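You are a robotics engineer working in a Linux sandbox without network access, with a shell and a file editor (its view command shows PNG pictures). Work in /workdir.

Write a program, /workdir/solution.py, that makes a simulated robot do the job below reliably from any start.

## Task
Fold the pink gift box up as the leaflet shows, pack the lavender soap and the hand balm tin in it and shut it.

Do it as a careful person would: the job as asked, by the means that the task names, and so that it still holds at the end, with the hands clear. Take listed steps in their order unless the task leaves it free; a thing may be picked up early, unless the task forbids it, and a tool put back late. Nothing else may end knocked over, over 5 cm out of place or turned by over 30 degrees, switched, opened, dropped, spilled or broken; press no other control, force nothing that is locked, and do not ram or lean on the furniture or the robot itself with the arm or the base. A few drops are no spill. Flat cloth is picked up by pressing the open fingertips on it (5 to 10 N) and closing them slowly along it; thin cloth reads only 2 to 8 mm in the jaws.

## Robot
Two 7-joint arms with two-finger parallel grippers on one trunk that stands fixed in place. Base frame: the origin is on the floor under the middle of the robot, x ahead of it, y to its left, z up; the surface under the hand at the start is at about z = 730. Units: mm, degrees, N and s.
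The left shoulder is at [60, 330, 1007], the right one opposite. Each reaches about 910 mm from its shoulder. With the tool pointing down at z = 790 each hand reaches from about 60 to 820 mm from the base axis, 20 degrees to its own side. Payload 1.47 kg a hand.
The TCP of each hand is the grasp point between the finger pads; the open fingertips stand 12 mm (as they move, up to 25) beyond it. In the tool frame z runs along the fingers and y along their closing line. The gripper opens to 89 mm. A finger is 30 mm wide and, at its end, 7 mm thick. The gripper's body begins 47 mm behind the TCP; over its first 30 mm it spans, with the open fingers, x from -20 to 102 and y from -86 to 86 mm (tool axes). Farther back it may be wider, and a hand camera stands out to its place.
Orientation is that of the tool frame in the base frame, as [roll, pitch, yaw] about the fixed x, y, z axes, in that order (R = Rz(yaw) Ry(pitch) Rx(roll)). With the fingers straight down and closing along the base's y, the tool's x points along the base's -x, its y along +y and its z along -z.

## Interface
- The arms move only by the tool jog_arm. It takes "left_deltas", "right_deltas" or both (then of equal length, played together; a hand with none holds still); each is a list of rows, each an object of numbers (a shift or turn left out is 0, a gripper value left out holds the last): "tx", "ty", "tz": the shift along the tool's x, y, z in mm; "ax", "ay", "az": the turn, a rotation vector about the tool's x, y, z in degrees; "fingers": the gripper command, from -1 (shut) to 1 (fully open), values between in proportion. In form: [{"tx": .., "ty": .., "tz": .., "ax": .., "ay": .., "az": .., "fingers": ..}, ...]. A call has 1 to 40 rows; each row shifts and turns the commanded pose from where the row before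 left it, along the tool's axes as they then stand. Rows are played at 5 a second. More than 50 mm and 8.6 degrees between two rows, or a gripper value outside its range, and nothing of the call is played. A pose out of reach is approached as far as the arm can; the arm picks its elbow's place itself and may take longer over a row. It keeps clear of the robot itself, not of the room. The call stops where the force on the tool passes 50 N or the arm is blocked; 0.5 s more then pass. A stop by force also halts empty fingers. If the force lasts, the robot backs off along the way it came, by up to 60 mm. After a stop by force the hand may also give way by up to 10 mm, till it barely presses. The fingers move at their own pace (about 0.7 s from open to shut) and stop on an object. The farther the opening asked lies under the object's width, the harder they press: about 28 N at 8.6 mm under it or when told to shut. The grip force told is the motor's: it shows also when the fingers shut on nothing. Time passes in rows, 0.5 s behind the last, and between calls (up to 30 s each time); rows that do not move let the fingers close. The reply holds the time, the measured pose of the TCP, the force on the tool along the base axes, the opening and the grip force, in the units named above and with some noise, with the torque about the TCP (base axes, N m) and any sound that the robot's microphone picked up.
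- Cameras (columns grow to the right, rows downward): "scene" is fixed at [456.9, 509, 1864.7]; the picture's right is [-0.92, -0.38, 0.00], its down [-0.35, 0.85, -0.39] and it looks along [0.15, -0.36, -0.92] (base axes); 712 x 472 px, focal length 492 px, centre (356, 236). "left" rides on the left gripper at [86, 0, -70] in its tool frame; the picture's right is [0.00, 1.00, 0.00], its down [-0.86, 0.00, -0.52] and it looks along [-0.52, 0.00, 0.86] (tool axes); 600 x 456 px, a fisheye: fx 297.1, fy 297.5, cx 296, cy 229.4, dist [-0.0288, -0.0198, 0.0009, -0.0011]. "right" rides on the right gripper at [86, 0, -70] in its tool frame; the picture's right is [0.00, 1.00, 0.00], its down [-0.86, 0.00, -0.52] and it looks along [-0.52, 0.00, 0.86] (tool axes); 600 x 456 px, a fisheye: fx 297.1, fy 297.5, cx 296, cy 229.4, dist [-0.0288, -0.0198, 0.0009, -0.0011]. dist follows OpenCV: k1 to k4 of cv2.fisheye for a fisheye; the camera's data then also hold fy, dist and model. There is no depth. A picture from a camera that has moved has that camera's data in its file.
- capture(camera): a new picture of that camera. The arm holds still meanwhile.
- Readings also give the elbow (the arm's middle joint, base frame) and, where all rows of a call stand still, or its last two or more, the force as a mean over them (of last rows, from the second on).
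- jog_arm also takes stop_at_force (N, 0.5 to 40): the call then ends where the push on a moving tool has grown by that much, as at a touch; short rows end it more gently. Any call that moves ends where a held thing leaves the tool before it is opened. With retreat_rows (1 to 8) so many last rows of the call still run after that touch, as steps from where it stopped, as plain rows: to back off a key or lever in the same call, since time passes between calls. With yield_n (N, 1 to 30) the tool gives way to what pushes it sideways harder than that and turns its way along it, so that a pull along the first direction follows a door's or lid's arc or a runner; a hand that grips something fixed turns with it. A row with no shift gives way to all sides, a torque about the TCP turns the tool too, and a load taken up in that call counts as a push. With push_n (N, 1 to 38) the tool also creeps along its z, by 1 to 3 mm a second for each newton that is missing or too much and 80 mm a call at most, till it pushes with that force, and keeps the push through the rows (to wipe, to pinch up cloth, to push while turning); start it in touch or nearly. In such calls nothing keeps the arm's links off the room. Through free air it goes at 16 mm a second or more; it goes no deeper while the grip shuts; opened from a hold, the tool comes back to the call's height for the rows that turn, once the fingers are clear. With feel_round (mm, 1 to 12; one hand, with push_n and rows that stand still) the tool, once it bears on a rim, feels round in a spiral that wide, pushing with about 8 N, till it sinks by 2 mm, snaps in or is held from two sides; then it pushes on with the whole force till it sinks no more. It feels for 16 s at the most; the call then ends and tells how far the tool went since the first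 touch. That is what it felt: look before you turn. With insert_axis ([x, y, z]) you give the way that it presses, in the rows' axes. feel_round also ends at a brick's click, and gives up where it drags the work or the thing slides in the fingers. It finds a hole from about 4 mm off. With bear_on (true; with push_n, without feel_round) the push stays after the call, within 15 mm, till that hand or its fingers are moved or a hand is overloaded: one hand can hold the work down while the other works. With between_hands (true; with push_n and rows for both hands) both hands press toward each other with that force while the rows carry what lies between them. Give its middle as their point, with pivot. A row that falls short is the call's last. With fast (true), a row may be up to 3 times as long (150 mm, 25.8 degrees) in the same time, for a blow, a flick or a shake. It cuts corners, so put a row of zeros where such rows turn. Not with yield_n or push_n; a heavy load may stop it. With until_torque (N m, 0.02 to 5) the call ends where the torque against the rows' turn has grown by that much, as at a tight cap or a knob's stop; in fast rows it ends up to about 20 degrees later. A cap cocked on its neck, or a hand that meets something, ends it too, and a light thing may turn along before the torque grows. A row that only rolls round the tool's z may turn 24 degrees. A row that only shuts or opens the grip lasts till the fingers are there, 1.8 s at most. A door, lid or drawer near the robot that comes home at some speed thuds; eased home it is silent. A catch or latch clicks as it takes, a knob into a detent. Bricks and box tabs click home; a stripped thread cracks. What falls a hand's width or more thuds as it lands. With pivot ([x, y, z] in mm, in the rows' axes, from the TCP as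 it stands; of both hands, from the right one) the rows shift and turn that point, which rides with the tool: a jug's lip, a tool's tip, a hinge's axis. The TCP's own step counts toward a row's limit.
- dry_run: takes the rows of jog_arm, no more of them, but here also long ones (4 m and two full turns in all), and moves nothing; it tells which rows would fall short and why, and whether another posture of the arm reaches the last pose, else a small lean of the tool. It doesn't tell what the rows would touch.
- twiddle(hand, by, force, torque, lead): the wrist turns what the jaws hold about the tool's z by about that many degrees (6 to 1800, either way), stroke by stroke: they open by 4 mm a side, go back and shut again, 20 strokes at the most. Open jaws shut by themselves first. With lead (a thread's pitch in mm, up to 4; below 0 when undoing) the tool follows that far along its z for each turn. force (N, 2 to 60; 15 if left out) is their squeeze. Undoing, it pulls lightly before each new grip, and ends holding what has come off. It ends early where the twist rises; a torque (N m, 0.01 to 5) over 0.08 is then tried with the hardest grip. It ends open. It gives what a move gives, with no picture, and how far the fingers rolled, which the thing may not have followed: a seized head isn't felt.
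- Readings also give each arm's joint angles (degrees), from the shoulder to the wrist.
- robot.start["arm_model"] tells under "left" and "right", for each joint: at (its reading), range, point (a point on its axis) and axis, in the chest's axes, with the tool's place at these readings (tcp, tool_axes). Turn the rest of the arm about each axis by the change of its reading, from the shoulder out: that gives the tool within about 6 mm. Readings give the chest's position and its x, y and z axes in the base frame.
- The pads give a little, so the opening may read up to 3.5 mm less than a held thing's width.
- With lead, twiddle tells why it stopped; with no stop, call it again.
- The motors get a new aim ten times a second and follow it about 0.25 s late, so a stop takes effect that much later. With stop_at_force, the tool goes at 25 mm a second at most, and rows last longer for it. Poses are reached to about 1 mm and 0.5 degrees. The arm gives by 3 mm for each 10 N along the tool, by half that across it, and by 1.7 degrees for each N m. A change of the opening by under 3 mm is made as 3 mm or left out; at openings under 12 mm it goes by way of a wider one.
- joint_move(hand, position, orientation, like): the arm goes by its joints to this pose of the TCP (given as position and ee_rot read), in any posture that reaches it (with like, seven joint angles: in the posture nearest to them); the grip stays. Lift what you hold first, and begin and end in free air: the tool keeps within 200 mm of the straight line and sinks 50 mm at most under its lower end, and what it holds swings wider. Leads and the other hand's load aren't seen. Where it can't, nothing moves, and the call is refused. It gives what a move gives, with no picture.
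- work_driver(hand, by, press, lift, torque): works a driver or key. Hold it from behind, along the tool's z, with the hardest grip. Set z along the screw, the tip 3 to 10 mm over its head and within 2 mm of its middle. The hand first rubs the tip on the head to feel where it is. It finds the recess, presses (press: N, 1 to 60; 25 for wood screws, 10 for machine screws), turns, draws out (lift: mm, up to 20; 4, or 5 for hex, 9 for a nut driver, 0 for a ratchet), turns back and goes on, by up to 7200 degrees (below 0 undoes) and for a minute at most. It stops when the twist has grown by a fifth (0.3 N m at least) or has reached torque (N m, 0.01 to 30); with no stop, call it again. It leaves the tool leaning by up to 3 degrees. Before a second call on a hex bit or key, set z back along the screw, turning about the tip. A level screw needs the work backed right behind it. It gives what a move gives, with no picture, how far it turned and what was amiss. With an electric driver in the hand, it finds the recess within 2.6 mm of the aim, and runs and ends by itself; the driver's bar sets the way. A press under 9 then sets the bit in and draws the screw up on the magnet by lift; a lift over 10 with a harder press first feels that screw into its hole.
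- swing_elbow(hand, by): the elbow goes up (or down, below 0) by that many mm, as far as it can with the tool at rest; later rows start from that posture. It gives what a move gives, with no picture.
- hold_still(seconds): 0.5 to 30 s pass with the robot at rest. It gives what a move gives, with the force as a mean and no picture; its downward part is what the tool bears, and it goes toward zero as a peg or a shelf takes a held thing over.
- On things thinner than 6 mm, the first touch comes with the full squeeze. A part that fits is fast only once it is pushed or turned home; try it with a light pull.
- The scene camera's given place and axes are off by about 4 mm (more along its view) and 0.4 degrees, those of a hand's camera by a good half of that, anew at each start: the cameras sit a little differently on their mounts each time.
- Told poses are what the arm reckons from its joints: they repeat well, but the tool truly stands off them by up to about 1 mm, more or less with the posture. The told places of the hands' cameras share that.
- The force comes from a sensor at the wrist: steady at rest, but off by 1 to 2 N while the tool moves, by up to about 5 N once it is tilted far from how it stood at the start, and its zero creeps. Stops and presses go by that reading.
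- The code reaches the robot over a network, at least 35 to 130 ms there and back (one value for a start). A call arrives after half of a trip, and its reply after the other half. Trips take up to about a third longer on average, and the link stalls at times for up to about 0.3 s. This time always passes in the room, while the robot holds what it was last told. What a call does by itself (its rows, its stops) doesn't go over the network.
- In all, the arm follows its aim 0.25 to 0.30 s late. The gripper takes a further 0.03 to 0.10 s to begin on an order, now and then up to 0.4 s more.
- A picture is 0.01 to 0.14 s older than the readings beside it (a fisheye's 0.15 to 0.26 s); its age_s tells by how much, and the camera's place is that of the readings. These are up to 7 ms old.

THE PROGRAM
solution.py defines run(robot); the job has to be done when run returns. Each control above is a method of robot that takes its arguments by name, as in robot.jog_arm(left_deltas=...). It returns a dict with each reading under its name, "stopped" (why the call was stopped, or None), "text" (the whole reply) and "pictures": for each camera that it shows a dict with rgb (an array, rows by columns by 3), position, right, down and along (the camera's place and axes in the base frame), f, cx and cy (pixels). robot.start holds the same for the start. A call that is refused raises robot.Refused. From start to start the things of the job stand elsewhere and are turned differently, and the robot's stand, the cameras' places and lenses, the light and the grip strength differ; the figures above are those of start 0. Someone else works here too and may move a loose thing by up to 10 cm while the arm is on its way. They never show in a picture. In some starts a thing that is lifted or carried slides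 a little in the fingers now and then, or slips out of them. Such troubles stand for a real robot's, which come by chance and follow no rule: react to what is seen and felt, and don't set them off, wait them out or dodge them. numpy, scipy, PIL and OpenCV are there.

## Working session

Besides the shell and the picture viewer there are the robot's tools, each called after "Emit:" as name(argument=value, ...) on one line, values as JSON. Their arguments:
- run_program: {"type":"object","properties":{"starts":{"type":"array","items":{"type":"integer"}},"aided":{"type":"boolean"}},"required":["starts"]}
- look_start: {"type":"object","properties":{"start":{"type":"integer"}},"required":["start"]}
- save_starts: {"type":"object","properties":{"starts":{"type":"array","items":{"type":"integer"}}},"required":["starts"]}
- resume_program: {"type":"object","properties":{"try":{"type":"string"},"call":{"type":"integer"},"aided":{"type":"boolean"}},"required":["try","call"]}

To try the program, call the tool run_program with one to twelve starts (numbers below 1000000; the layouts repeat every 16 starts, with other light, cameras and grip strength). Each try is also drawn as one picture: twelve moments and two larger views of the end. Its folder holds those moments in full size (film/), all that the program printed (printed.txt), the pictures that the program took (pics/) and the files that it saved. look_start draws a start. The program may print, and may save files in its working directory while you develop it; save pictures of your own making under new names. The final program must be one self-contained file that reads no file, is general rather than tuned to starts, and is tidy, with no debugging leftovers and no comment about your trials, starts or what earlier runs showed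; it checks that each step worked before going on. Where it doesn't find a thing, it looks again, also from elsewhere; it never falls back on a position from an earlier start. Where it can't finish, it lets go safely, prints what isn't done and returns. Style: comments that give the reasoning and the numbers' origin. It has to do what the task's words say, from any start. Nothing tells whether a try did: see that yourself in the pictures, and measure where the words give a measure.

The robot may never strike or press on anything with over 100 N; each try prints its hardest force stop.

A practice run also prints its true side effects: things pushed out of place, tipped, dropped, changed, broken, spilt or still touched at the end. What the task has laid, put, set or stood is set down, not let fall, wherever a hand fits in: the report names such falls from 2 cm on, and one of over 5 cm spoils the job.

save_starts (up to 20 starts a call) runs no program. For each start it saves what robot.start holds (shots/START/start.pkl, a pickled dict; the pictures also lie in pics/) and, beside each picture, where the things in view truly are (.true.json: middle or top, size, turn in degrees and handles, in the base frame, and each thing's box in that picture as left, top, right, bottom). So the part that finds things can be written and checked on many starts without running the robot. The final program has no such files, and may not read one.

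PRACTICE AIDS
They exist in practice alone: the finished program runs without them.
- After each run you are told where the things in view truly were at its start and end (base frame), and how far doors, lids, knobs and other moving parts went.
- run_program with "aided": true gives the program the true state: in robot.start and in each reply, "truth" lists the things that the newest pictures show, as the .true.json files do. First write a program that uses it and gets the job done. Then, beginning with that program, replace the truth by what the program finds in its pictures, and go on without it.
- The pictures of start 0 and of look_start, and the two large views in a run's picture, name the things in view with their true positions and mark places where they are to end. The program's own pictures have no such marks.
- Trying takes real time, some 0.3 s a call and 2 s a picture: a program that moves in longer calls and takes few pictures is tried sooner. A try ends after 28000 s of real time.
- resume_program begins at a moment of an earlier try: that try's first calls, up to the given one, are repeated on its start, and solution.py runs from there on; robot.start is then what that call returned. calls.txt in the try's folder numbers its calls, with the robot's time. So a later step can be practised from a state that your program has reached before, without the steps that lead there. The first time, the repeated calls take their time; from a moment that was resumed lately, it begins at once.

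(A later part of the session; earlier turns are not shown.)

```bash
cd /workdir; ls; ls dev; cat dev/b.sh; wc -l dev/*.py; cat dev/core.py
```

```text
__pycache__
dev
pics
runs
shots
solution.py
start0
a.png
all0.png
all1.png
b.sh
cam.py
core.py
full.py
lib0.py
lib1.py
looks0a.pkl
looks0b.pkl
m1.py
mont.py
mount0.pkl
show.py
sight.py
steps.py
steps_old.py
t.py
truth.py
vt.py
#!/bin/bash
cd /workdir; cat dev/core.py dev/sight.py dev/truth.py dev/steps.py - > solution.py; python3 -m py_compile solution.py
   35 dev/cam.py
  203 dev/core.py
   48 dev/full.py
   26 dev/lib0.py
  114 dev/lib1.py
   26 dev/m1.py
   16 dev/mont.py
   15 dev/show.py
  155 dev/sight.py
  325 dev/steps.py
  289 dev/steps_old.py
   20 dev/t.py
   59 dev/truth.py
   40 dev/vt.py
 1371 total
import re

import cv2
import numpy as np
from scipy.ndimage import map_coordinates
from scipy.spatial.transform import Rotation

HANDS = ("left", "right")
OTHER = {"left": "right", "right": "left"}
SIDE = {"left": 1.0, "right": -1.0}
UP = np.array([0.0, 0.0, 1.0])
TABLE = 730.0
CARD = 1.6
TIP = 24.8
TIP_OPEN = 12.5
DOWN = np.diag([1.0, -1.0, -1.0])


class Trouble(Exception):
    pass


def vec(*a):
    return np.array(a, float)


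def turn(axis, degrees):
    return Rotation.from_rotvec(np.radians(degrees) * np.asarray(axis, float)).as_matrix()


def heading(degrees):
    return vec(np.cos(np.radians(degrees)), np.sin(np.radians(degrees)), 0)


def azimuth(d):
    return np.degrees(np.arctan2(d[1], d[0]))


def wrap(degrees):
    return (degrees + 180) % 360 - 180


def sin(d):
    return np.sin(np.radians(d))


def cos(d):
    return np.cos(np.radians(d))


def tool(camera, toward=None, lean=0.0):
    R = turn(UP, azimuth(camera)) @ DOWN
    return R if toward is None else turn(np.cross(UP, toward), lean) @ R


def jaws(width):
    return float(np.clip(width / 44.4 - 1, -1, 1))


class Frame:
    def __init__(self, x, y, yaw, z=TABLE):
        self.o, self.yaw = vec(x, y, z), yaw
        self.u, self.v = heading(yaw), heading(yaw + 90)

    def at(self, u, v, z):
        return self.o + u * self.u + v * self.v + z * UP

    def of(self, p):
        d = np.asarray(p) - self.o
        return np.stack([d @ self.u, d @ self.v, d[..., 2]], -1)


class Chain:
    def __init__(self, model, chest):
        self.at = np.array(model["at"], float)
        self.limits = np.array(model["range"], float)
        self.points = np.array(model["point"]) + chest
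        axes = np.array(model["axis"], float)
        self.axes = axes / np.linalg.norm(axes, axis=1)[:, None]
        self.tcp = np.array(model["tcp"]) + chest
        self.tool = Rotation.from_matrix(np.array(model["tool_axes"]).T).as_matrix()

    def forward(self, q):
        turns = Rotation.from_rotvec(self.axes * np.radians(q - self.at)[:, None]).as_matrix()
        R, t, points, axes = np.eye(3), np.zeros(3), [], []
        for Ri, c, w in zip(turns, self.points, self.axes):
            points.append(R @ c + t)
            axes.append(R @ w)
            t, R = t + R @ (c - Ri @ c), R @ Ri
        return R @ self.tcp + t, R @ self.tool, np.array(points), np.array(axes)

    def solve(self, p, R, like=(10, 10, 0, 100, 0, 60, 0)):
        like, best = np.array(like, float), None
        for roll in (-100, 0, 100):
            q = np.r_[like[:6], roll]
            for i in range(60):
                pq, Rq, points, axes = self.forward(q)
                e = np.r_[(p - pq) / 300, Rotation.from_matrix(R @ Rq.T).as_rotvec()]
                J = np.vstack([np.cross(axes, pq - points).T / 300, axes.T])
                Ji = J.T @ np.linalg.inv(J @ J.T + 1e-4 * np.eye(6))
                dq = Ji @ e + (np.eye(7) - Ji @ J) @ np.radians(like - q) * (0.3 if i < 52 else 0)
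                dq *= min(1, 0.3 / max(np.abs(dq).max(), 1e-9))
                q = np.clip(q + np.degrees(dq), self.limits[:, 0] + 2, self.limits[:, 1] - 2)
            cost = 3e4 * np.linalg.norm(e) + np.abs(q - like).sum()
            if best is None or cost < best[0]:
                best = cost, q
        return best[1]


class Rig:
    def __init__(self, robot):
        self.robot, self.reply = robot, robot.start
        self.p, self.R, self.holding = {}, {}, set()
        self.zero = {h: np.zeros(3) for h in HANDS}
        self.chain = {h: Chain(robot.start["arm_model"][h], np.array(robot.start["chest position"])) for h in HANDS}
        for h in HANDS:
            self.sync(h)

    def position(self, h):
        return np.array(self.reply[h + "_position"], float)

    def axes(self, h):
        return Rotation.from_euler("xyz", self.reply[h + "_ee_rot"], degrees=True).as_matrix()

    def force(self, h):
        return np.array(self.reply[h + "_wrist_force"], float) - self.zero[h]

    def tare(self, h):
        self.zero[h] = self.zero[h] + self.force(h)

    def opening(self, h):
        return self.reply[h + "_opening"]

    def tip(self, h, off=(0, 0, TIP)):
        return self.position(h) + self.axes(h) @ off

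    def sync(self, h):
        self.p[h], self.R[h] = self.position(h), self.axes(h)

    def play(self, ways, step=40.0, swing=8.0, **options):
        """ways: for each hand a list of (position, axes[, fingers])."""
        rows = {h: [] for h in set(ways) | self.holding}
        now, leg = {h: (self.p[h], self.R[h]) for h in rows}, []
        for k in range(len(next(iter(ways.values())))):
            goal = {h: ways[h][k] if h in ways else now[h] for h in rows}
            twist = {h: Rotation.from_matrix(now[h][1].T @ goal[h][1]).as_rotvec(degrees=True) for h in rows}
            n = max(max(np.linalg.norm(goal[h][0] - now[h][0]) / step, np.linalg.norm(twist[h]) / swing) for h in rows)
            n = max(1, int(np.ceil(n)))
            leg += [k] * n
            for h in rows:
                R, each = now[h][1], Rotation.from_rotvec(twist[h] / n, degrees=True).as_matrix()
                for i in range(n):
                    row = dict(zip(("tx", "ty", "tz", "ax", "ay", "az"), map(float, [*R.T @ (goal[h][0] - now[h][0]) / n, *twist[h] / n])))
                    if i == 0 and len(goal[h]) > 2:
                        row["fingers"] = goal[h][2]
                    rows[h].append(row)
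                    R = R @ each
                now[h] = goal[h][:2]
        for i in range(0, len(next(iter(rows.values()))), 40):
            self.reply = self.robot.jog_arm(**{h + "_deltas": r[i:i + 40] for h, r in rows.items()}, **options)
            if self.reply["stopped"]:
                break
        for h in rows:
            if self.reply["stopped"] and h in ways:
                self.sync(h)
            else:
                self.p[h], self.R[h] = now[h]
                if np.linalg.norm(self.position(h) - self.p[h]) > 8 + np.linalg.norm(self.force(h)) / 1.3:
                    self.sync(h)
                    raise Trouble(f"the {h} hand fell short of its aim {now[h][0]} {self.position(h)} {self.reply[h+'_joint angles']}")
        why = self.reply["stopped"]
        if why and "held thing left" in why:
            done = leg[min(i + int(re.search(r"\d+", why).group()) - 1, len(leg) - 1)]
            return self.play({h: way[done:] for h, way in ways.items()}, step, swing, **options)
        if why and "stop_at_force" not in options:
            raise Trouble(why)
        return not why

    def path(self, h, way, **options):
        return self.play({h: way}, **options)

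    def go(self, h, p, R=None, fingers=None, **options):
        goal = (np.asarray(p, float), self.R[h] if R is None else R)
        return self.path(h, [goal if fingers is None else goal + (fingers,)], **options)

    def by(self, h, d, **options):
        return self.go(h, self.p[h] + d, **options)

    def grip(self, h, fingers):
        return self.go(h, self.p[h], fingers=fingers)

    def feel(self, h, d, force=2.0, step=2.0):
        return not self.by(h, d, step=step, stop_at_force=force)

    def swing_to(self, h, p, R):
        like = self.chain[h].solve(p, R)
        self.reply = self.robot.joint_move(hand=h, position=[float(c) for c in p], like=like.tolist(),
                                           orientation=Rotation.from_matrix(R).as_euler("xyz", degrees=True).tolist())
        self.sync(h)


def tcp(point, R, off=(0, 0, TIP)):
    return point - R @ np.asarray(off, float), R
```

```bash
cd /workdir; cat dev/sight.py; cat dev/truth.py; cat dev/full.py
```

```text
def rectangle(u0, u1, v0, v1):
    return [(u0, v0), (u1, v0), (u1, v1), (u0, v1)]


def make_blank():
    panels = {"base": (None, None, rectangle(-51, 51, -85.8, 85.8)),
              "front": ("base", (-51, 0), rectangle(-51, -112, -83.4, 83.4)),
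              "back": ("base", (51, 0), rectangle(51, 113, -83.4, 83.4)),
              "lid": ("back", (113, 0), rectangle(113, 212.7, -77.5, 77.5)),
              "tuck": ("lid", (212.7, 0), [(212.7, -74), (250, -74), (264, -68), (270, -54), (270, 54), (264, 68), (250, 74), (212.7, 74)])}
    ear = [(53, 83.4), (111, 83.4), (109, 105), (94, 130.5), (53, 130.5)]
    for side in (1, -1):
        for name, parent, crease, outline in (
                ("front ear", "front", 83.4, [(-u, v) for u, v in ear]),
                ("back ear", "back", 83.4, ear),
                ("wing", "lid", 77.5, [(116, 77.5), (210, 77.5), (190, 132), (158, 132), (140, 120), (125, 100)]),
                ("outer", "base", 85.8, rectangle(-51, 51, 85.8, 148)),
                ("top", ("outer", side), 148, rectangle(-51, 51, 148, 152.7)),
                ("inner", ("top", side), 152.7, [(-49, 152.7), (49, 152.7), (46, 213), (-46, 213)])):
            panels[name, side] = parent, (0, side * crease), [(u, side * v) for u, v in outline]
    return panels


BLANK = make_blank()


def trace(outline, spacing):
    """Points along a closed outline, and the outline's direction at each."""
    points, along = [], []
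    for a, b in zip(np.array(outline, float), np.roll(outline, -1, 0)):
        length = np.linalg.norm(b - a)
        n = max(1, round(length / spacing))
        points += [a + (b - a) * k / n for k in range(n)]
        along += [(b - a) / length] * n
    return np.array(points), np.array(along)


RIMS = {name: trace(panel[2], 5) for name, panel in BLANK.items()}


def placements(angles):
    """For each panel the turn and shift that take it from the flat blank to its place in the box's frame."""
    placed = {"base": (np.eye(3), vec(0, 0, CARD / 2))}
    for name, (parent, crease, _) in list(BLANK.items())[1:]:
        R, t = placed[parent]
        c = vec(*crease, 0)
        fold = turn(np.cross(c / np.linalg.norm(c), UP), angles[name])
        placed[name] = R @ fold, t + R @ (c - fold @ c)
    return placed


def rim(box, angles, ahead=0.0):
    """The panels' outlines in the base frame, as one list of points, each moved `ahead` mm along its outline."""
    local = [(RIMS[name][0] + ahead * RIMS[name][1]) @ R[:, :2].T + t for name, (R, t) in placements(angles).items()]
    return box.o + np.vstack(local) @ np.array([box.u, box.v, UP])


CUTS = np.cumsum([len(points) for points, _ in RIMS.values()])[:-1]


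def sample(image, pixels, outside=0.0):
    return map_coordinates(image, [pixels[..., 1], pixels[..., 0]], order=1, cval=outside)


class View:
    def __init__(self, picture, hand, mount):
        self.hand, self.mount, self.origin = hand, mount, np.array(picture["position"], float)
        self.axes = np.array([picture[k] for k in ("right", "down", "along")], float)
        self.focal, self.centre, self.dist = vec(picture["f"], picture["fy"]), vec(picture["cx"], picture["cy"]), picture["dist"]
        self.r, self.g, self.b = r, g, b = cv2.GaussianBlur(np.float32(picture["rgb"]) + 8, (0, 0), 0.7).transpose(2, 0, 1)
        red, yellow = np.log(r / g), np.log(g / b)
        woody = (yellow > 0.16) & (red > 0.03) & (red < yellow + 0.05) & (r > 110)
        tint = red - yellow - (np.median((red - yellow)[woody]) if woody.sum() > 500 else -0.17)
        self.pink = tint * g
        self.wood = np.float32((tint < 0.11) & (yellow > 0.12) & (red > 0) & (r > 80))
        self.card = np.clip(np.minimum((tint - 0.11) / 0.06, np.maximum((tint - 0.28) / 0.06, (r - 205) / 30)), -1, 1) * (r > 50)

    def project(self, points, mount=None):
        mount = self.mount[self.hand] if mount is None else mount
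        p = ((points - self.origin) @ self.axes.T - mount[:3]) @ turn(mount[3:], 1)
        off = np.hypot(p[..., 0], p[..., 1]) + 1e-9
        theta = np.minimum(np.arctan2(off, p[..., 2]), 1.5)
        radius = theta * np.polyval([*self.dist[::-1], 1], theta ** 2)
        return p[..., :2] * (radius / off)[..., None] * self.focal + self.centre

    def silhouette(self, pixels):
        """The panels filled in, at twice the picture's resolution."""
        canvas = np.zeros(np.multiply(self.card.shape, 2), np.uint8)
        for outline in np.split(pixels, CUTS):
            cv2.fillPoly(canvas, [np.int32(np.round(outline * 16))], 1, shift=3)
        return canvas

    def match_edges(self, box, angles, reach):
        """Rim points on the silhouette that the picture could show, their outward normals, and where it does show them."""
        pixels = self.project(rim(box, angles))
        canvas = np.float32(self.silhouette(pixels))
        normal = (self.project(rim(box, angles, 1.0)) - pixels)[:, ::-1] * (1, -1)
        normal /= np.linalg.norm(normal, axis=1, keepdims=True) + 1e-9
        sign = np.round(sample(canvas, 2 * (pixels - normal), 1) - sample(canvas, 2 * (pixels + normal), 1))
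        normal *= sign[:, None]
        clear = (sign != 0) & (sample(canvas, 2 * (pixels + 4 * normal), 1) < 0.5) & (sample(canvas, 2 * (pixels - 3 * normal)) > 0.5)
        lit = np.minimum(*(sample(self.r, pixels + k * normal) for k in (-4, 4))) > 50
        index = np.flatnonzero(clear & lit)
        steps = np.arange(-reach - 3, reach + 3.1, 0.5)
        line = pixels[index, None] + steps[:, None] * normal[index, None]
        card, pink = sample(self.card, line), sample(self.pink, line)
        drop = np.maximum(pink[:, 4:-8] - pink[:, 8:-4], 0) * ((card[:, :-12] > 0.3) & (card[:, 12:] < -0.3))
        near = np.abs(steps[6:-6] - steps[6:-6][np.argmax(drop / (1 + np.abs(steps[6:-6]) / reach), 1), None]) <= 1
        weight = drop ** 2 * near
        offset = (weight @ steps[6:-6]) / (weight.sum(1) + 1e-9)
        return index, normal[index], pixels[index] + offset[:, None] * normal[index], drop.max(1, initial=0) > 8


def fit(views, box, angles, free, mounts=()):
    """Pose of the box, the angles named in `free` and the mounts of the hands named in `mounts`, by the silhouette's edges."""
    def unpack(x):
        return (Frame(*x[:3]), {**angles, **dict(zip(free, x[3:]))},
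                dict(zip(mounts, x[3 + len(free):].reshape(-1, 6))))

    x = prior = np.r_[box.o[:2], box.yaw, [angles[name] for name in free], np.zeros(6 * len(mounts))]
    spread = np.r_[100, 100, 30, [10] * len(free), [2.5, 2.5, 2.5, 0.25, 0.25, 0.25] * len(mounts)]
    for reach in (14, 8, 5, 3, 3):
        matches = [view.match_edges(*unpack(x)[:2], reach) for view in views]

        def misses(x):
            frame, bends, mount = unpack(x)
            points = rim(frame, bends)
            return np.concatenate([((view.project(points[i], mount.get(view.hand)) - q) * n).sum(1)[found]
                                   for view, (i, n, q, found) in zip(views, matches)])

        miss = misses(x)
        slope = np.transpose([(misses(x + 0.01 * e) - miss) / 0.01 for e in np.eye(len(x))])
        step = np.zeros(len(x))
        for _ in range(6):
            weighted = slope.T / 9 / (1 + ((miss + slope @ step) / (reach / 4)) ** 2)
            step = -np.linalg.solve(weighted @ slope + np.diag(spread ** -2.0), weighted @ miss + (x - prior) / spread ** 2)
        x = x + step
        for view in views:
            view.mount.update(unpack(x)[2])
    agreed = np.sum(np.abs(misses(x)) < 1.5)
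    return *unpack(x)[:2], agreed / max(60, sum(len(m[0]) for m in matches))


def search(views, angles, xs, ys, yaws):
    """The pose among these at which most of the panels' area falls on card."""
    points = rim(Frame(0, 0, 0), angles)
    points = np.vstack([0.85 * p[::6] + 0.15 * p.mean(0) for p in np.split(points, CUTS)])
    cards = [cv2.GaussianBlur(np.clip(view.pink / 40 - 1, -1, 1) * (view.r > 50), (0, 0), 3) for view in views]
    shifts = np.array([(x, y, 0) for x in xs for y in ys], float)
    scores = [sum(sample(card, view.project(shifts[:, None] + points @ turn(UP, yaw).T)).sum(1) for view, card in zip(views, cards))
              for yaw in yaws]
    k, i = np.unravel_index(np.argmax(scores), np.shape(scores))
    return Frame(*shifts[i, :2], yaws[k])
import pickle
np.set_printoptions(precision=1,suppress=True,linewidth=200)
def mkrig(robot):
    if 'arm_model' not in robot.start:
        s=pickle.load(open('/workdir/shots/5/start.pkl','rb')); robot.start['arm_model']=s['arm_model']; robot.start['chest position']=s['chest position']
    return Rig(Spy(robot))
class Spy:
    def __init__(s,r): s.r=r; s.start=r.start; s.Refused=r.Refused
    def __getattr__(s,n):
        def f(**k):
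            o=getattr(s.r,n)(**k)
            if n!='capture':
                snd=[l[:120] for l in o['text'].split('\n') if not l.startswith(('left','right','time','chest','stop')) and l.strip()]
                if snd: print('   SND',o['time'],snd,[k for k in o if not k.startswith(('left','right','chest'))])
            return o
        return f
def T(r,cams=()):
    d={t['name']:t for t in r.reply.get('truth',[])}
    for c in cams:
        for t in r.robot.capture(camera=c).get('truth',[]): d[t['name']]=t
    return d
def sh(n): return ''.join(w[0] for w in n.split()[3:]) if len(n.split())>4 else n.split()[-1]
def ang(r,tag='',cams=(),only=None):
    d=T(r,cams); b=d.get('pink gift box',{})
    print(tag,b.get('centre'),b.get('yaw'),b.get('tilt'),' '.join(f"{sh(n)}={t['now']:.0f}" for n,t in sorted(d.items()) if 'now' in t and (abs(t['now'])>.5) and (only is None or sh(n) in only)))
    return d
LAST={}
def angs(r):
    d=T(r); b=d.get('pink gift box',{}); now={sh(n):round(t['now']) for n,t in sorted(d.items()) if 'now' in t}
    if b: now['box']=(*[int(c) for c in b['centre']],int(b['yaw']),b['tilt'])
    o=' '.join(f'{k}={v}' for k,v in now.items() if LAST.get(k,0)!=v).replace(', ',','); LAST.update(now); return o
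def say(r,h,tag='',q=False,a=True):
    snd=[l[:90] for l in r.reply['text'].split('\n') if not l.startswith(('left','right','time','chest','stop')) and l.strip()]
    print(f"{tag} F={r.force(h)}"+(f" oF={r.force(OTHER[h])}" if OTHER[h] in r.holding and np.linalg.norm(r.force(OTHER[h])[:2])>2 else ''),(f"o={r.opening(h)} q={np.round(r.reply[h+'_joint angles']).astype(int).tolist()}" if q else ''),(r.reply['stopped'] or '')[:60],angs(r) if a else '')
def tbox(r,cams=('scene',)):
    d=T(r,cams); b=d['pink gift box']; y=np.radians(b['yaw']+90)
    ref={'back wall':(51,0),'front wall':(-51,0),'left outer wall':(0,85.8),'right outer wall':(0,-85.8)}
    A=[(0,0)];Q=[b['centre'][:2]]
    for n,p in ref.items():
        if 'pink gift box '+n in d: A.append(p);Q.append(d['pink gift box '+n]['pivot'][:2])
    A=np.array(A,float)@[1,1j];Q=np.array(Q)@[1,1j]
    k=np.sum((Q-Q.mean())*np.conj(A-A.mean()))+5000*np.exp(1j*y); k/=abs(k); c=Q.mean()-k*A.mean()
    return Frame(c.real,c.imag,np.degrees(np.angle(k)))
LOOKS=[]
def snap(r,tag,cams):
    views=[];tr={}
    for c in cams:
        o=r.robot.capture(camera=c); v=dict(o['pictures'][c]); v['name']=c
        if c in HANDS: v['p'],v['R'],v['opening']=r.position(c),r.axes(c),r.opening(c)
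        views.append(v)
        for t in o.get('truth',[]): tr[t['name']]=t
    LOOKS.append(dict(tag=tag,views=views,truth=tr,time=r.reply['time'])); r.reply['truth']=list(tr.values())
    pickle.dump(LOOKS,open('looks.pkl','wb'))
    return tr
def look(r,tag,target,bearing=0):
    for h in HANDS:
        if h not in r.holding: stand_by(r,h,target,bearing*SIDE[h])
    tr=snap(r,tag,['left','right','scene']); print('LOOK',tag,r.reply['time'],angs(r))
    return tbox(r,())
def run(robot):
    r=mkrig(robot); A,B='left','right'
    edge={594:452,568:395,559:395,591:452}[int([t for t in robot.start['truth'] if t['name']=='pink gift box'][0]['centre'][0])]
    box=look(r,'survey',(600,0))
    for b in (70,-70): look(r,'cal',box.at(60,0,0),b)
    tr=T(r); spots={}
    for h,n,w in ((A,'lavender soap',46),(B,'hand balm tin',45)):
        t=tr[n]; spots[h]=(edge+130,450*SIDE[h])
        pick(r,h,t['centre'],heading((t['yaw']+90)%180-90) if h==A else X,w); park(r,h,spots[h],w)
    goal=Frame(edge+72,0,0)
    for i in range(4):
        box=look(r,'flat',box.at(60,0,0) if i==0 else goal.at(60,0,0))
        if abs(box.o[0]-goal.o[0])<6 and abs(box.o[1])<30 and abs(wrap(box.yaw))<3: break
        drag(r,box,goal,edge)
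    fold_front(r,box)
    box=look(r,'front',box.at(60,0,0))
    goal=Frame(min(edge+200,625),-40,180)
    take_front(r,B,box,35,-box.v); carry(r,B,box,goal); r.grip(B,jaws(20)); let_go(r,B)
    box=look(r,'turned',goal.at(60,0,0))
    fold_back(r,box)
    box=look(r,'back',box.o)
    goal=Frame(np.clip(525,edge+105,edge+170),0,box.yaw+wrap(180-box.yaw))
    def hold(h,box,tilt=2.0): take_front(r,h,box,-25*SIDE[h],SIDE[h]*box.v,-SIDE[h]*box.v,42,tilt)
    def side_on(h,box): come_over(r,h,box.at(0,-200*SIDE[h],0),tool(SIDE[h]*box.v,-SIDE[h]*box.v,62))
    hold(B,box); carry(r,B,box,goal)
    box=look(r,'held',goal.o)
    side_on(A,box); fold_ear(r,A,box,-1,-1); fold_ear(r,A,box,-1,1)
    release(r,B,box); box=look(r,'ears1',box.o)
    hold(A,box); box=look(r,'held',box.o)
    side_on(B,box); fold_ear(r,B,box,1,-1); fold_ear(r,B,box,1,1)
    box=look(r,'ears2',box.o)
    raise_side(r,B,box,1); roll_side(r,B,box,1)
    release(r,A,box); box=look(r,'side1',box.o)
    hold(B,box); box=look(r,'held',box.o)
    raise_side(r,A,box,-1); roll_side(r,A,box,-1)
    release(r,B,box); box=look(r,'side2',box.o)
    for h in HANDS: come_over(r,h,box.at(0,-130*SIDE[h],0),tool(SIDE[h]*box.v,-SIDE[h]*box.v,15)); press_tab(r,h,box,-SIDE[h]); stand_by(r,h,box.o)
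    for h,w,v in ((A,46,-27),(B,45,30)):
        box=look(r,'rigid',box.o)
        pick(r,h,spots[h],X,w); pack(r,h,box,v,w)
    box=look(r,'packed',box.o)
    hold(B,box,0); box=look(r,'held',box.o); side_on(A,box)
    crease_tuck(r,A,box,-1); fold_wing(r,A,box,-1)
    release(r,B,box); box=look(r,'wing1',box.o)
    hold(A,box,0); side_on(B,box); fold_wing(r,B,box,1)
    release(r,A,box); box=look(r,'wing2',box.o)
    shut_lid(r,B,box)
    box=look(r,'shut',box.o)
```

```bash
cd /workdir; cat dev/steps.py
```

```text
X, Y = vec(1, 0, 0), vec(0, 1, 0)


def watch(h, target, bearing=0.0):
    eye = vec(*target[:2], TABLE + 400) + (vec(60, 170, 0) if h == "left" else vec(-30, -170, 0))
    while True:
        z = vec(*target[:2], TABLE) - eye
        z /= np.linalg.norm(z)
        y = np.cross(z, heading(bearing))
        y /= np.linalg.norm(y)
        R = np.c_[np.cross(y, z), y, z] @ turn((0, 1, 0), 14)
        p = eye - R @ (86, 0, -70)
        arm = p - 270 * R[:, 2] - vec(60, 330 * SIDE[h], 1007)
        if np.linalg.norm(arm) < 590:
            return p, R
        eye[:2] -= 10 * arm[:2] / np.linalg.norm(arm[:2])


def aloft(h, p):
    shoulder = vec(60, 330 * SIDE[h], TABLE + 280)
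    d = vec(*p[:2], TABLE + 280) - shoulder
    return shoulder + d * min(1, 570 / np.linalg.norm(d))


def rise(rig, h):
    p = rig.p[h]
    if p[2] < TABLE + 250:
        rig.path(h, [(vec(*p[:2], max(p[2], TABLE + 150)), rig.R[h]), (aloft(h, p), rig.R[h])])


def stand_by(rig, h, target, bearing=0.0):
    p, R = watch(h, target, bearing)
    if np.linalg.norm(rig.p[h] - p) > 30 or np.abs(rig.R[h] - R).max() > 0.1:
        rise(rig, h)
        rig.swing_to(h, p, R)


def come_over(rig, h, p, R):
    rise(rig, h)
    rig.swing_to(h, aloft(h, p), R)


def land(rig, h):
    rig.tare(h)
    if not rig.feel(h, -25 * UP):
        raise Trouble("nothing under the fingers")


def press(rig, hands, newtons):
    rig.holding.update(hands)
    for _ in range(10):
        miss = {h: rig.force(h) - newtons * UP for h in hands}
        if all(np.linalg.norm(m) < 1 + newtons / 15 for m in miss.values()):
            break
        rig.play({h: [(rig.p[h] + np.clip(miss[h] / (4, 4, 2.5), -3.5, 3.5), rig.R[h])] for h in hands})


def let_go(rig, h):
    rig.holding.discard(h)
    rig.by(h, 40 * UP)


SPOTS = [(u, v) for u in (-85, 0, 82, 180) for v in (-55, 0, 55)] + [(0, v) for v in (-180, -118, 118, 180)]


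def drag(rig, box, goal, edge):
    spin = wrap(goal.yaw - box.yaw)
    way = [Frame(*(box.o + t * (goal.o - box.o))[:2], box.yaw + t * spin) for t in np.linspace(0, 1, 13)]
    track = {s: np.array([f.at(*s, 0) for f in way]) for s in SPOTS}
    def fit(s, h):
        p = track[s]
        return min(p[:, 0].min() - edge - 30, 660 - np.linalg.norm(p[:, :2] - (60, 330 * SIDE[h]), axis=1).max())
    pair = max(((a, b) for a in SPOTS for b in SPOTS if fit(a, "left") > 0 and fit(b, "right") > 0),
               key=lambda ab: (track[ab[0]] - track[ab[1]])[:, 1].min())
    spot = dict(zip(HANDS, pair)); print(spot)
    R = tool(heading(-spin / 2))
    rig.play({h: [(track[spot[h]][0] + 150 * UP, R, -1.0), (track[spot[h]][0] + (TIP + 10) * UP, R)] for h in HANDS})
    for h in HANDS:
        land(rig, h)
    press(rig, HANDS, 10); say(rig,h,'pressed')
    rig.play({h: [(vec(*p[:2], rig.p[h][2]), turn(UP, f.yaw - box.yaw) @ R) for p, f in zip(track[spot[h]], way)] for h in HANDS}, step=12, swing=4)
    say(rig, h, 'dragged', q=True)
    rig.play({h: [(rig.p[h] + 15 * UP, rig.R[h])] for h in HANDS}, step=5)
    rig.holding.clear()


def corner(point, R, facing):
    """Pose that puts the shut fingertips' edge on the side `facing` at `point`."""
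    return tcp(point, R, (0, 6 * np.sign(R[:, 1] @ facing), TIP))


def wall_pose(box, end, v, camera, angle, radius, lean):
    out = end * box.u
    point = box.at(end * 51, v, 0.8) + radius * (cos(angle) * out + sin(angle) * UP) + 0.8 * (sin(angle) * out - cos(angle) * UP)
    return corner(point, tool(camera, out, lean), -out)


def overfold(rig, h, pose, angle):
    for angle in range(angle, 161, 3):
        rig.path(h, [pose(angle)])
        if rig.force(h)[2] > 6:
            break
    say(rig,h,f'top{angle}')
    rig.path(h, [pose(angle)] * 36); say(rig,h,'held')
    return angle


def fold_front(rig, box):
    A, B = "left", "right"
    RA = tool(box.u, box.v, 40)
    pose = lambda *a: wall_pose(box, -1, -35, -box.v, *a)
    arc = lambda a: pose(a, np.interp(a, (40, 100), (54, 45)), np.interp(a, (90, 150), (45, 28)))
    start = pose(-9, 85, 45)
    come_over(rig, B, *start)
    rig.play({A: [tcp(box.at(35, 40, 100), RA) + (-1.0,), tcp(box.at(35, 40, 15), RA)], B: [(start[0] + 120 * UP, start[1], -1.0), (start[0] + 50 * UP, start[1])]})
    land(rig, A)
    press(rig, [A], 15); say(rig,A,'hold',q=True)
    rig.tare(B)
    rig.path(B, [start, pose(-14, 55, 45)], step=15); say(rig,B,'under',q=True)
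    rig.path(B, [arc(a) for a in range(-10, 141, 6)], step=8)
    top = overfold(rig, B, arc, 143)
    rig.path(B, [arc(a) for a in range(top, 65, -8)] + [(arc(70)[0] - 20 * box.u, arc(70)[1])]); say(rig,B,'off')
    let_go(rig, A)


def take_front(rig, h, box, v, camera, toward=None, lean=0.0, tilt=2.0):
    R = turn(box.v, -tilt) @ tool(camera, toward, lean)
    p, R = tcp(box.at(-51 - 0.6 * tilt, v, 34), R)
    come_over(rig, h, p - 110 * R[:, 2], R)
    rig.path(h, [(p - 110 * R[:, 2], R, jaws(52)), (p, R)])
    rig.grip(h, -1.0); say(rig,h,'gripped',q=True)
    if not 1 < rig.opening(h) < 4:
        raise Trouble("the front wall is not in the jaws")
    rig.holding.add(h)


def carry(rig, h, box, goal):
    spin, local, R = goal.yaw - box.yaw, box.of(rig.p[h]), rig.R[h]
    way = [Frame(*(box.o + t * (goal.o - box.o))[:2], box.yaw + t * spin) for t in np.linspace(0, 1, 13)]
    rig.path(h, [(f.at(*local) + 1.5 * UP, turn(UP, f.yaw - box.yaw) @ R) for f in way] + [(goal.at(*local), turn(UP, spin) @ R)], step=15, swing=5)


def roll(rig, h, box, side, angle):
    """Tips the box about the base's edge opposite `side`."""
    pivot, T = box.at(0, -86 * side, 0), turn(box.u, side * angle)
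    rig.go(h, pivot + T @ (rig.p[h] - pivot), T @ rig.R[h], step=8, swing=3)


def release(rig, h, box):
    tip, R = rig.p[h] + TIP * rig.R[h][:, 2], rig.R[h]
    rig.grip(h, jaws(14))
    rig.holding.discard(h)
    away = turn(box.v, -8) @ R
    rig.path(h, [tcp(tip - 2 * box.u, away), tcp(tip - 4 * box.u - 70 * R[:, 2], away), tcp(tip - 40 * box.u - 85 * R[:, 2], away)], step=20)


def fold_back(rig, box):
    A, B = "left", "right"
    RA = tool(-box.u, -box.v, 30)
    pose = lambda *a: wall_pose(box, 1, 30, -box.v, *a)
    arc = lambda a: pose(a, np.interp(a, (0, 40, 55, 70, 82, 95), (210, 202, 190, 170, 120, 48)), np.interp(a, (0, 30, 70, 95, 150), (38, 55, 58, 48, 28)))
    start = pose(-3, 235, 35)
    come_over(rig, B, *start)
    rig.play({A: [tcp(box.at(0, -162, 150), RA) + (-1.0,), tcp(box.at(0, -162, 15), RA)], B: [(start[0] + 180 * UP, start[1], -1.0), (start[0] + 50 * UP, start[1])]})
    land(rig, A)
    press(rig, [A], 15); say(rig,A,'hold',q=True)
    rig.tare(B)
    rig.path(B, [start, arc(-5)], step=10); say(rig,B,'under',q=True)
    rig.path(B, [arc(a) for a in range(-1, 141, 3)], step=15)
    top = overfold(rig, B, arc, 143)
    back = [pose(a, 48, np.interp(a, (70, 95, 150), (55, 48, 28))) for a in np.linspace(top, 70, 11)]
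    rig.path(B, back + [(back[-1][0] + 50 * box.u, back[-1][1])]); say(rig,B,'off')
    let_go(rig, A)


def tip_beyond(opening):
    return TIP - 12.3 * (opening / 88.8) ** 4


def flap_way(hinge, out, inward, R, keys):
    """keys: (along, depth, opening): the inner finger's pad `depth` inside the panel's plane, its tip `along` beyond the hinge."""
    flip = np.sign(R[:, 1] @ inward)
    return [tcp(hinge + along * out + depth * inward, R, (0, flip * opening / 2, tip_beyond(opening))) + (jaws(opening),)
            for along, depth, opening in keys]


def fold_ear(rig, h, box, side, end):
    out, inward = side * box.v, -end * box.u
    hinge = box.at(end * 52, side * 83.4, 26)
    swung = lambda angle: cos(angle) * out + sin(angle) * inward
    hook = lambda angle: tcp(hinge + 47 * swung(angle) - 23 * swung(35) - 13 * swung(125) - 7 * UP, tool(-swung(35), swung(35), 62)) + (-1.0,)
    R = turn(box.v, -12 if end > 0 else 0) @ tool(-out, out, 62)
    way = lambda *keys: flap_way(hinge, out, inward, R, keys)
    start = hook(-28)
    rig.path(h, [(start[0] + 55 * out + 40 * UP,) + start[1:], start]); say(rig,h,'e0')
    rig.path(h, [hook(a) for a in range(-14, 57, 10)], step=8); say(rig,h,'e1')
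    rig.path(h, way((20, 27, 36), (0, 29, 36), (-14, 27, 34), (-17, 20, 24)), step=8); say(rig,h,'e2')
    rig.path(h, way(*[(-17, 12.5, 15)] * 15)); say(rig,h,'e3')
    rig.path(h, way((-17, 19, 24), (-14, 27, 34), (20, 29, 36), (70, 29, 36)), step=8); say(rig,h,'off')


def fold_wing(rig, h, box, side):
    out, inward = side * box.v, -box.u
    R = tool(-out, out, 62)
    way = lambda *keys: flap_way(box.at(52, side * 77.5, 112), out, inward, R, keys)
    start, = way((38, -30, 0))
    rig.path(h, [(start[0] + 70 * out + 30 * UP,) + start[1:], start])
    rig.path(h, way((38, 0, 0), (32, 24, 32), (20, 38, 48), (0, 36, 46), (-14, 28, 38), (-19, 19, 24)), step=8); say(rig,h,'w2')
    rig.path(h, way(*[(-21, 10, 12.5)] * 18)); say(rig,h,'w3')
    rig.path(h, way((-19, 20, 26), (-14, 30, 40), (20, 34, 46), (80, 34, 46)), step=8); say(rig,h,'off')


def press_tab(rig, h, box, side):
    out = side * box.v
    R = tool(-out, out, 15)
    rig.path(h, [tcp(box.at(-8, side * 130, 200), R) + (-1.0,), tcp(box.at(-8, side * 76, 100), R), tcp(box.at(-8, side * 76, 76), R)])
    land(rig, h)
    press(rig, [h], 14); say(rig,h,'pressed')
    let_go(rig, h)
    rig.by(h, 80 * out)


def pick(rig, h, centre, along, width):
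    R = tool(along, along, 10)
    p, R = tcp(vec(*centre[:2], TABLE + 9.5), R, (0, 0, tip_beyond(width)))
    come_over(rig, h, p, R)
    rig.path(h, [(p + 110 * UP, R, jaws(width + 26))]); snap(rig,'prepick',[h])
    rig.path(h, [(p + 2 * UP, R)])
    rig.go(h, p, fingers=jaws(width + 8))
    rig.grip(h, jaws(width - 5)); say(rig,h,'picked',q=True); snap(rig,'picked',[h])


def park(rig, h, spot, width):
    R = tool(X, X, 10)
    p, R = tcp(vec(*spot, TABLE + 9.5), R, (0, 0, tip_beyond(width)))
    rig.path(h, [(rig.p[h] + 12 * UP, rig.R[h]), (p + 12 * UP, R)], step=25)
    rig.tare(h)
    rig.feel(h, -16 * UP)
    rig.by(h, 0.8 * UP, fingers=jaws(width + 20))
    rig.path(h, [(rig.p[h], R)] * 2 + [(rig.p[h] + 60 * UP, R)])


def pack(rig, h, box, v, width):
    R = tool(-box.u, -box.u, 10)
    p, R = tcp(box.at(1, v, 1.6 + 9.5), R, (0, 0, tip_beyond(width)))
    rig.tare(h)
    rig.by(h, 130 * UP); say(rig,h,'lifted')
    rig.path(h, [(p + 120 * UP - 25 * box.u + 150 * SIDE[h] * Y, R), (p + 110 * UP - 15 * box.u, R), (p + 50 * UP, R), (p + 10 * UP, R)], step=25)
    rig.feel(h, -13 * UP); say(rig,h,f'down {rig.p[h]-p}',q=True)
    rig.by(h, 0.8 * UP - 2 * np.sign(v) * box.v, fingers=jaws(width + 7)); rig.grip(h, jaws(width + 7)); say(rig,h,'let go')
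    rig.path(h, [(rig.p[h] + 50 * UP, R), (p + 110 * UP - 15 * box.u, R), (p + 120 * UP - 25 * box.u + 200 * SIDE[h] * Y, R)], step=25)


def crease_tuck(rig, h, box, side):
    out = side * box.v
    R = tool(-out, out, 65)
    crease = box.at(51, 0, 162.5)
    p, R = tcp(crease + 48 * out + 27 * UP, R)
    rig.path(h, [(p + 90 * out + 10 * UP, R, jaws(60)), (p, R)]); rig.grip(h, -1.0); say(rig,h,'tuck held',q=True)
    def pose(a):
        T = turn(box.v, -a)
        return crease + T @ (p - crease), T @ R
    for a in (40,80,115):
        rig.path(h, [pose(b) for b in np.linspace(a-35, a, 6)], step=10); a>100 and say(rig,h,f't{a}',q=True)
    rig.path(h, [pose(115)] * 12 + [pose(a) for a in range(110, 60, -8)])
    rig.grip(h, jaws(24)); rig.by(h, 90 * out); say(rig,h,'off')


def shut_lid(rig, h, box):
    R, gap = tool(SIDE[h] * Y), 46

    def lid(angle, radius):
        return box.at(51, 0, 62.8) + radius * (cos(angle) * UP - sin(angle) * box.u)

    def die(angle, tuck):
        """Both fingertips at one height, the back one on the lid, the front one on the tuck."""
        slope = np.tan(np.radians(angle))
        depth = (gap + 0.5) / (slope + np.tan(np.radians(180 - angle - tuck)))
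        return flap_way(lid(angle, 99.7), UP, -box.u, R, [(-depth - 2.6, gap - 0.5 - depth * slope + 1, gap)])[0]

    def push(angle, opening):
        """The back fingertip on the middle of the lid."""
        return flap_way(lid(angle, 50), UP, -box.u, R, [(-1.8, opening + 1.5, opening)])[0]

    way = flap_way(lid(0, 99.7), UP, -box.u, R, [(85, 34, gap), (40, 34, gap), (12, 34, gap), (-3, 36, gap)])
    come_over(rig, h, *way[0][:2])
    rig.path(h, way[:2]); rig.path(h, way[2:], step=6); say(rig,h,'on')
    for a,t in [(8,100),(20,104),(32,108),(42,113),(48,116),(54,116),(58,116),(62,114)]:
        rig.path(h, [die(a,t)], step=5); a>45 and say(rig,h,f's{a}')
    for a,rr in [(66,46),(71,52),(78,52),(84,58),(92,58)]:
        rig.path(h, [push(a,rr)], step=5); say(rig,h,f'p{a}')
    rig.path(h, [push(92,58)]*40)
    rig.by(h, 40*UP, step=5); say(rig,h,'up')


def raise_side(rig, h, box, side):
    out, holder = side * box.v, OTHER[h]

    def pose(angle, radius, lean):
        point = box.at(-6, side * 85.8, 0.8) + radius * (cos(angle) * out + sin(angle) * UP) + 0.8 * (sin(angle) * out - cos(angle) * UP)
        return corner(point, tool(-box.u, out, lean), -out) + (-1.0,)

    start = pose(6, 150, 46)
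    rig.path(h, [(start[0] + 60 * UP,) + start[1:], start])
    roll(rig, holder, box, side, 9)
    rig.path(h, [pose(7, 112, 46), pose(12, 112, 50)], step=10)
    roll(rig, holder, box, side, -9); say(rig,holder,'unrolled')
    rig.path(h, [pose(a, 108, np.interp(a, (12, 35), (50, 62))) for a in range(15, 71, 5)], step=12); say(rig,h,'raised',q=True)


def roll_side(rig, h, box, side):
    out = side * box.v
    top = box.at(-6, side * 85.8, 63)

    def pose(angle, lever, opening, lean):
        """The inner finger's pad edge at `lever` from the wall's top, `angle` from upright."""
        R = tool(-box.u, out, lean)
        point = top + lever * (cos(angle) * UP - sin(angle) * out)
        return tcp(point, R, (0, -np.sign(R[:, 1] @ out) * opening / 2, tip_beyond(opening))) + (jaws(opening),)

    keys = np.array([(-48,54,0,62),(-25,46,50,62),(10,46,56,62),(45,48,56,55),(70,48,56,43),(90,47,55,30),(110,46,49,20),(135,45,35,10),(155,44,21,4),(166,44,12.5,0)],float)
    for i,(a, b) in enumerate(zip(keys, keys[1:])):
        rig.path(h, [pose(*(a + t * (b - a))) for t in (.25,.5,.75,1)], step=10); i>6 and say(rig,h,f'{b[0]:.0f} o={rig.opening(h)}')
    p,R,_=pose(173,44,7,0); rig.go(h,p,R); rig.grip(h,-1.0); say(rig,h,'pinch',q=True)
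    rig.grip(h,jaws(24)); say(rig,h,'open'); rig.by(h,70*UP)
```

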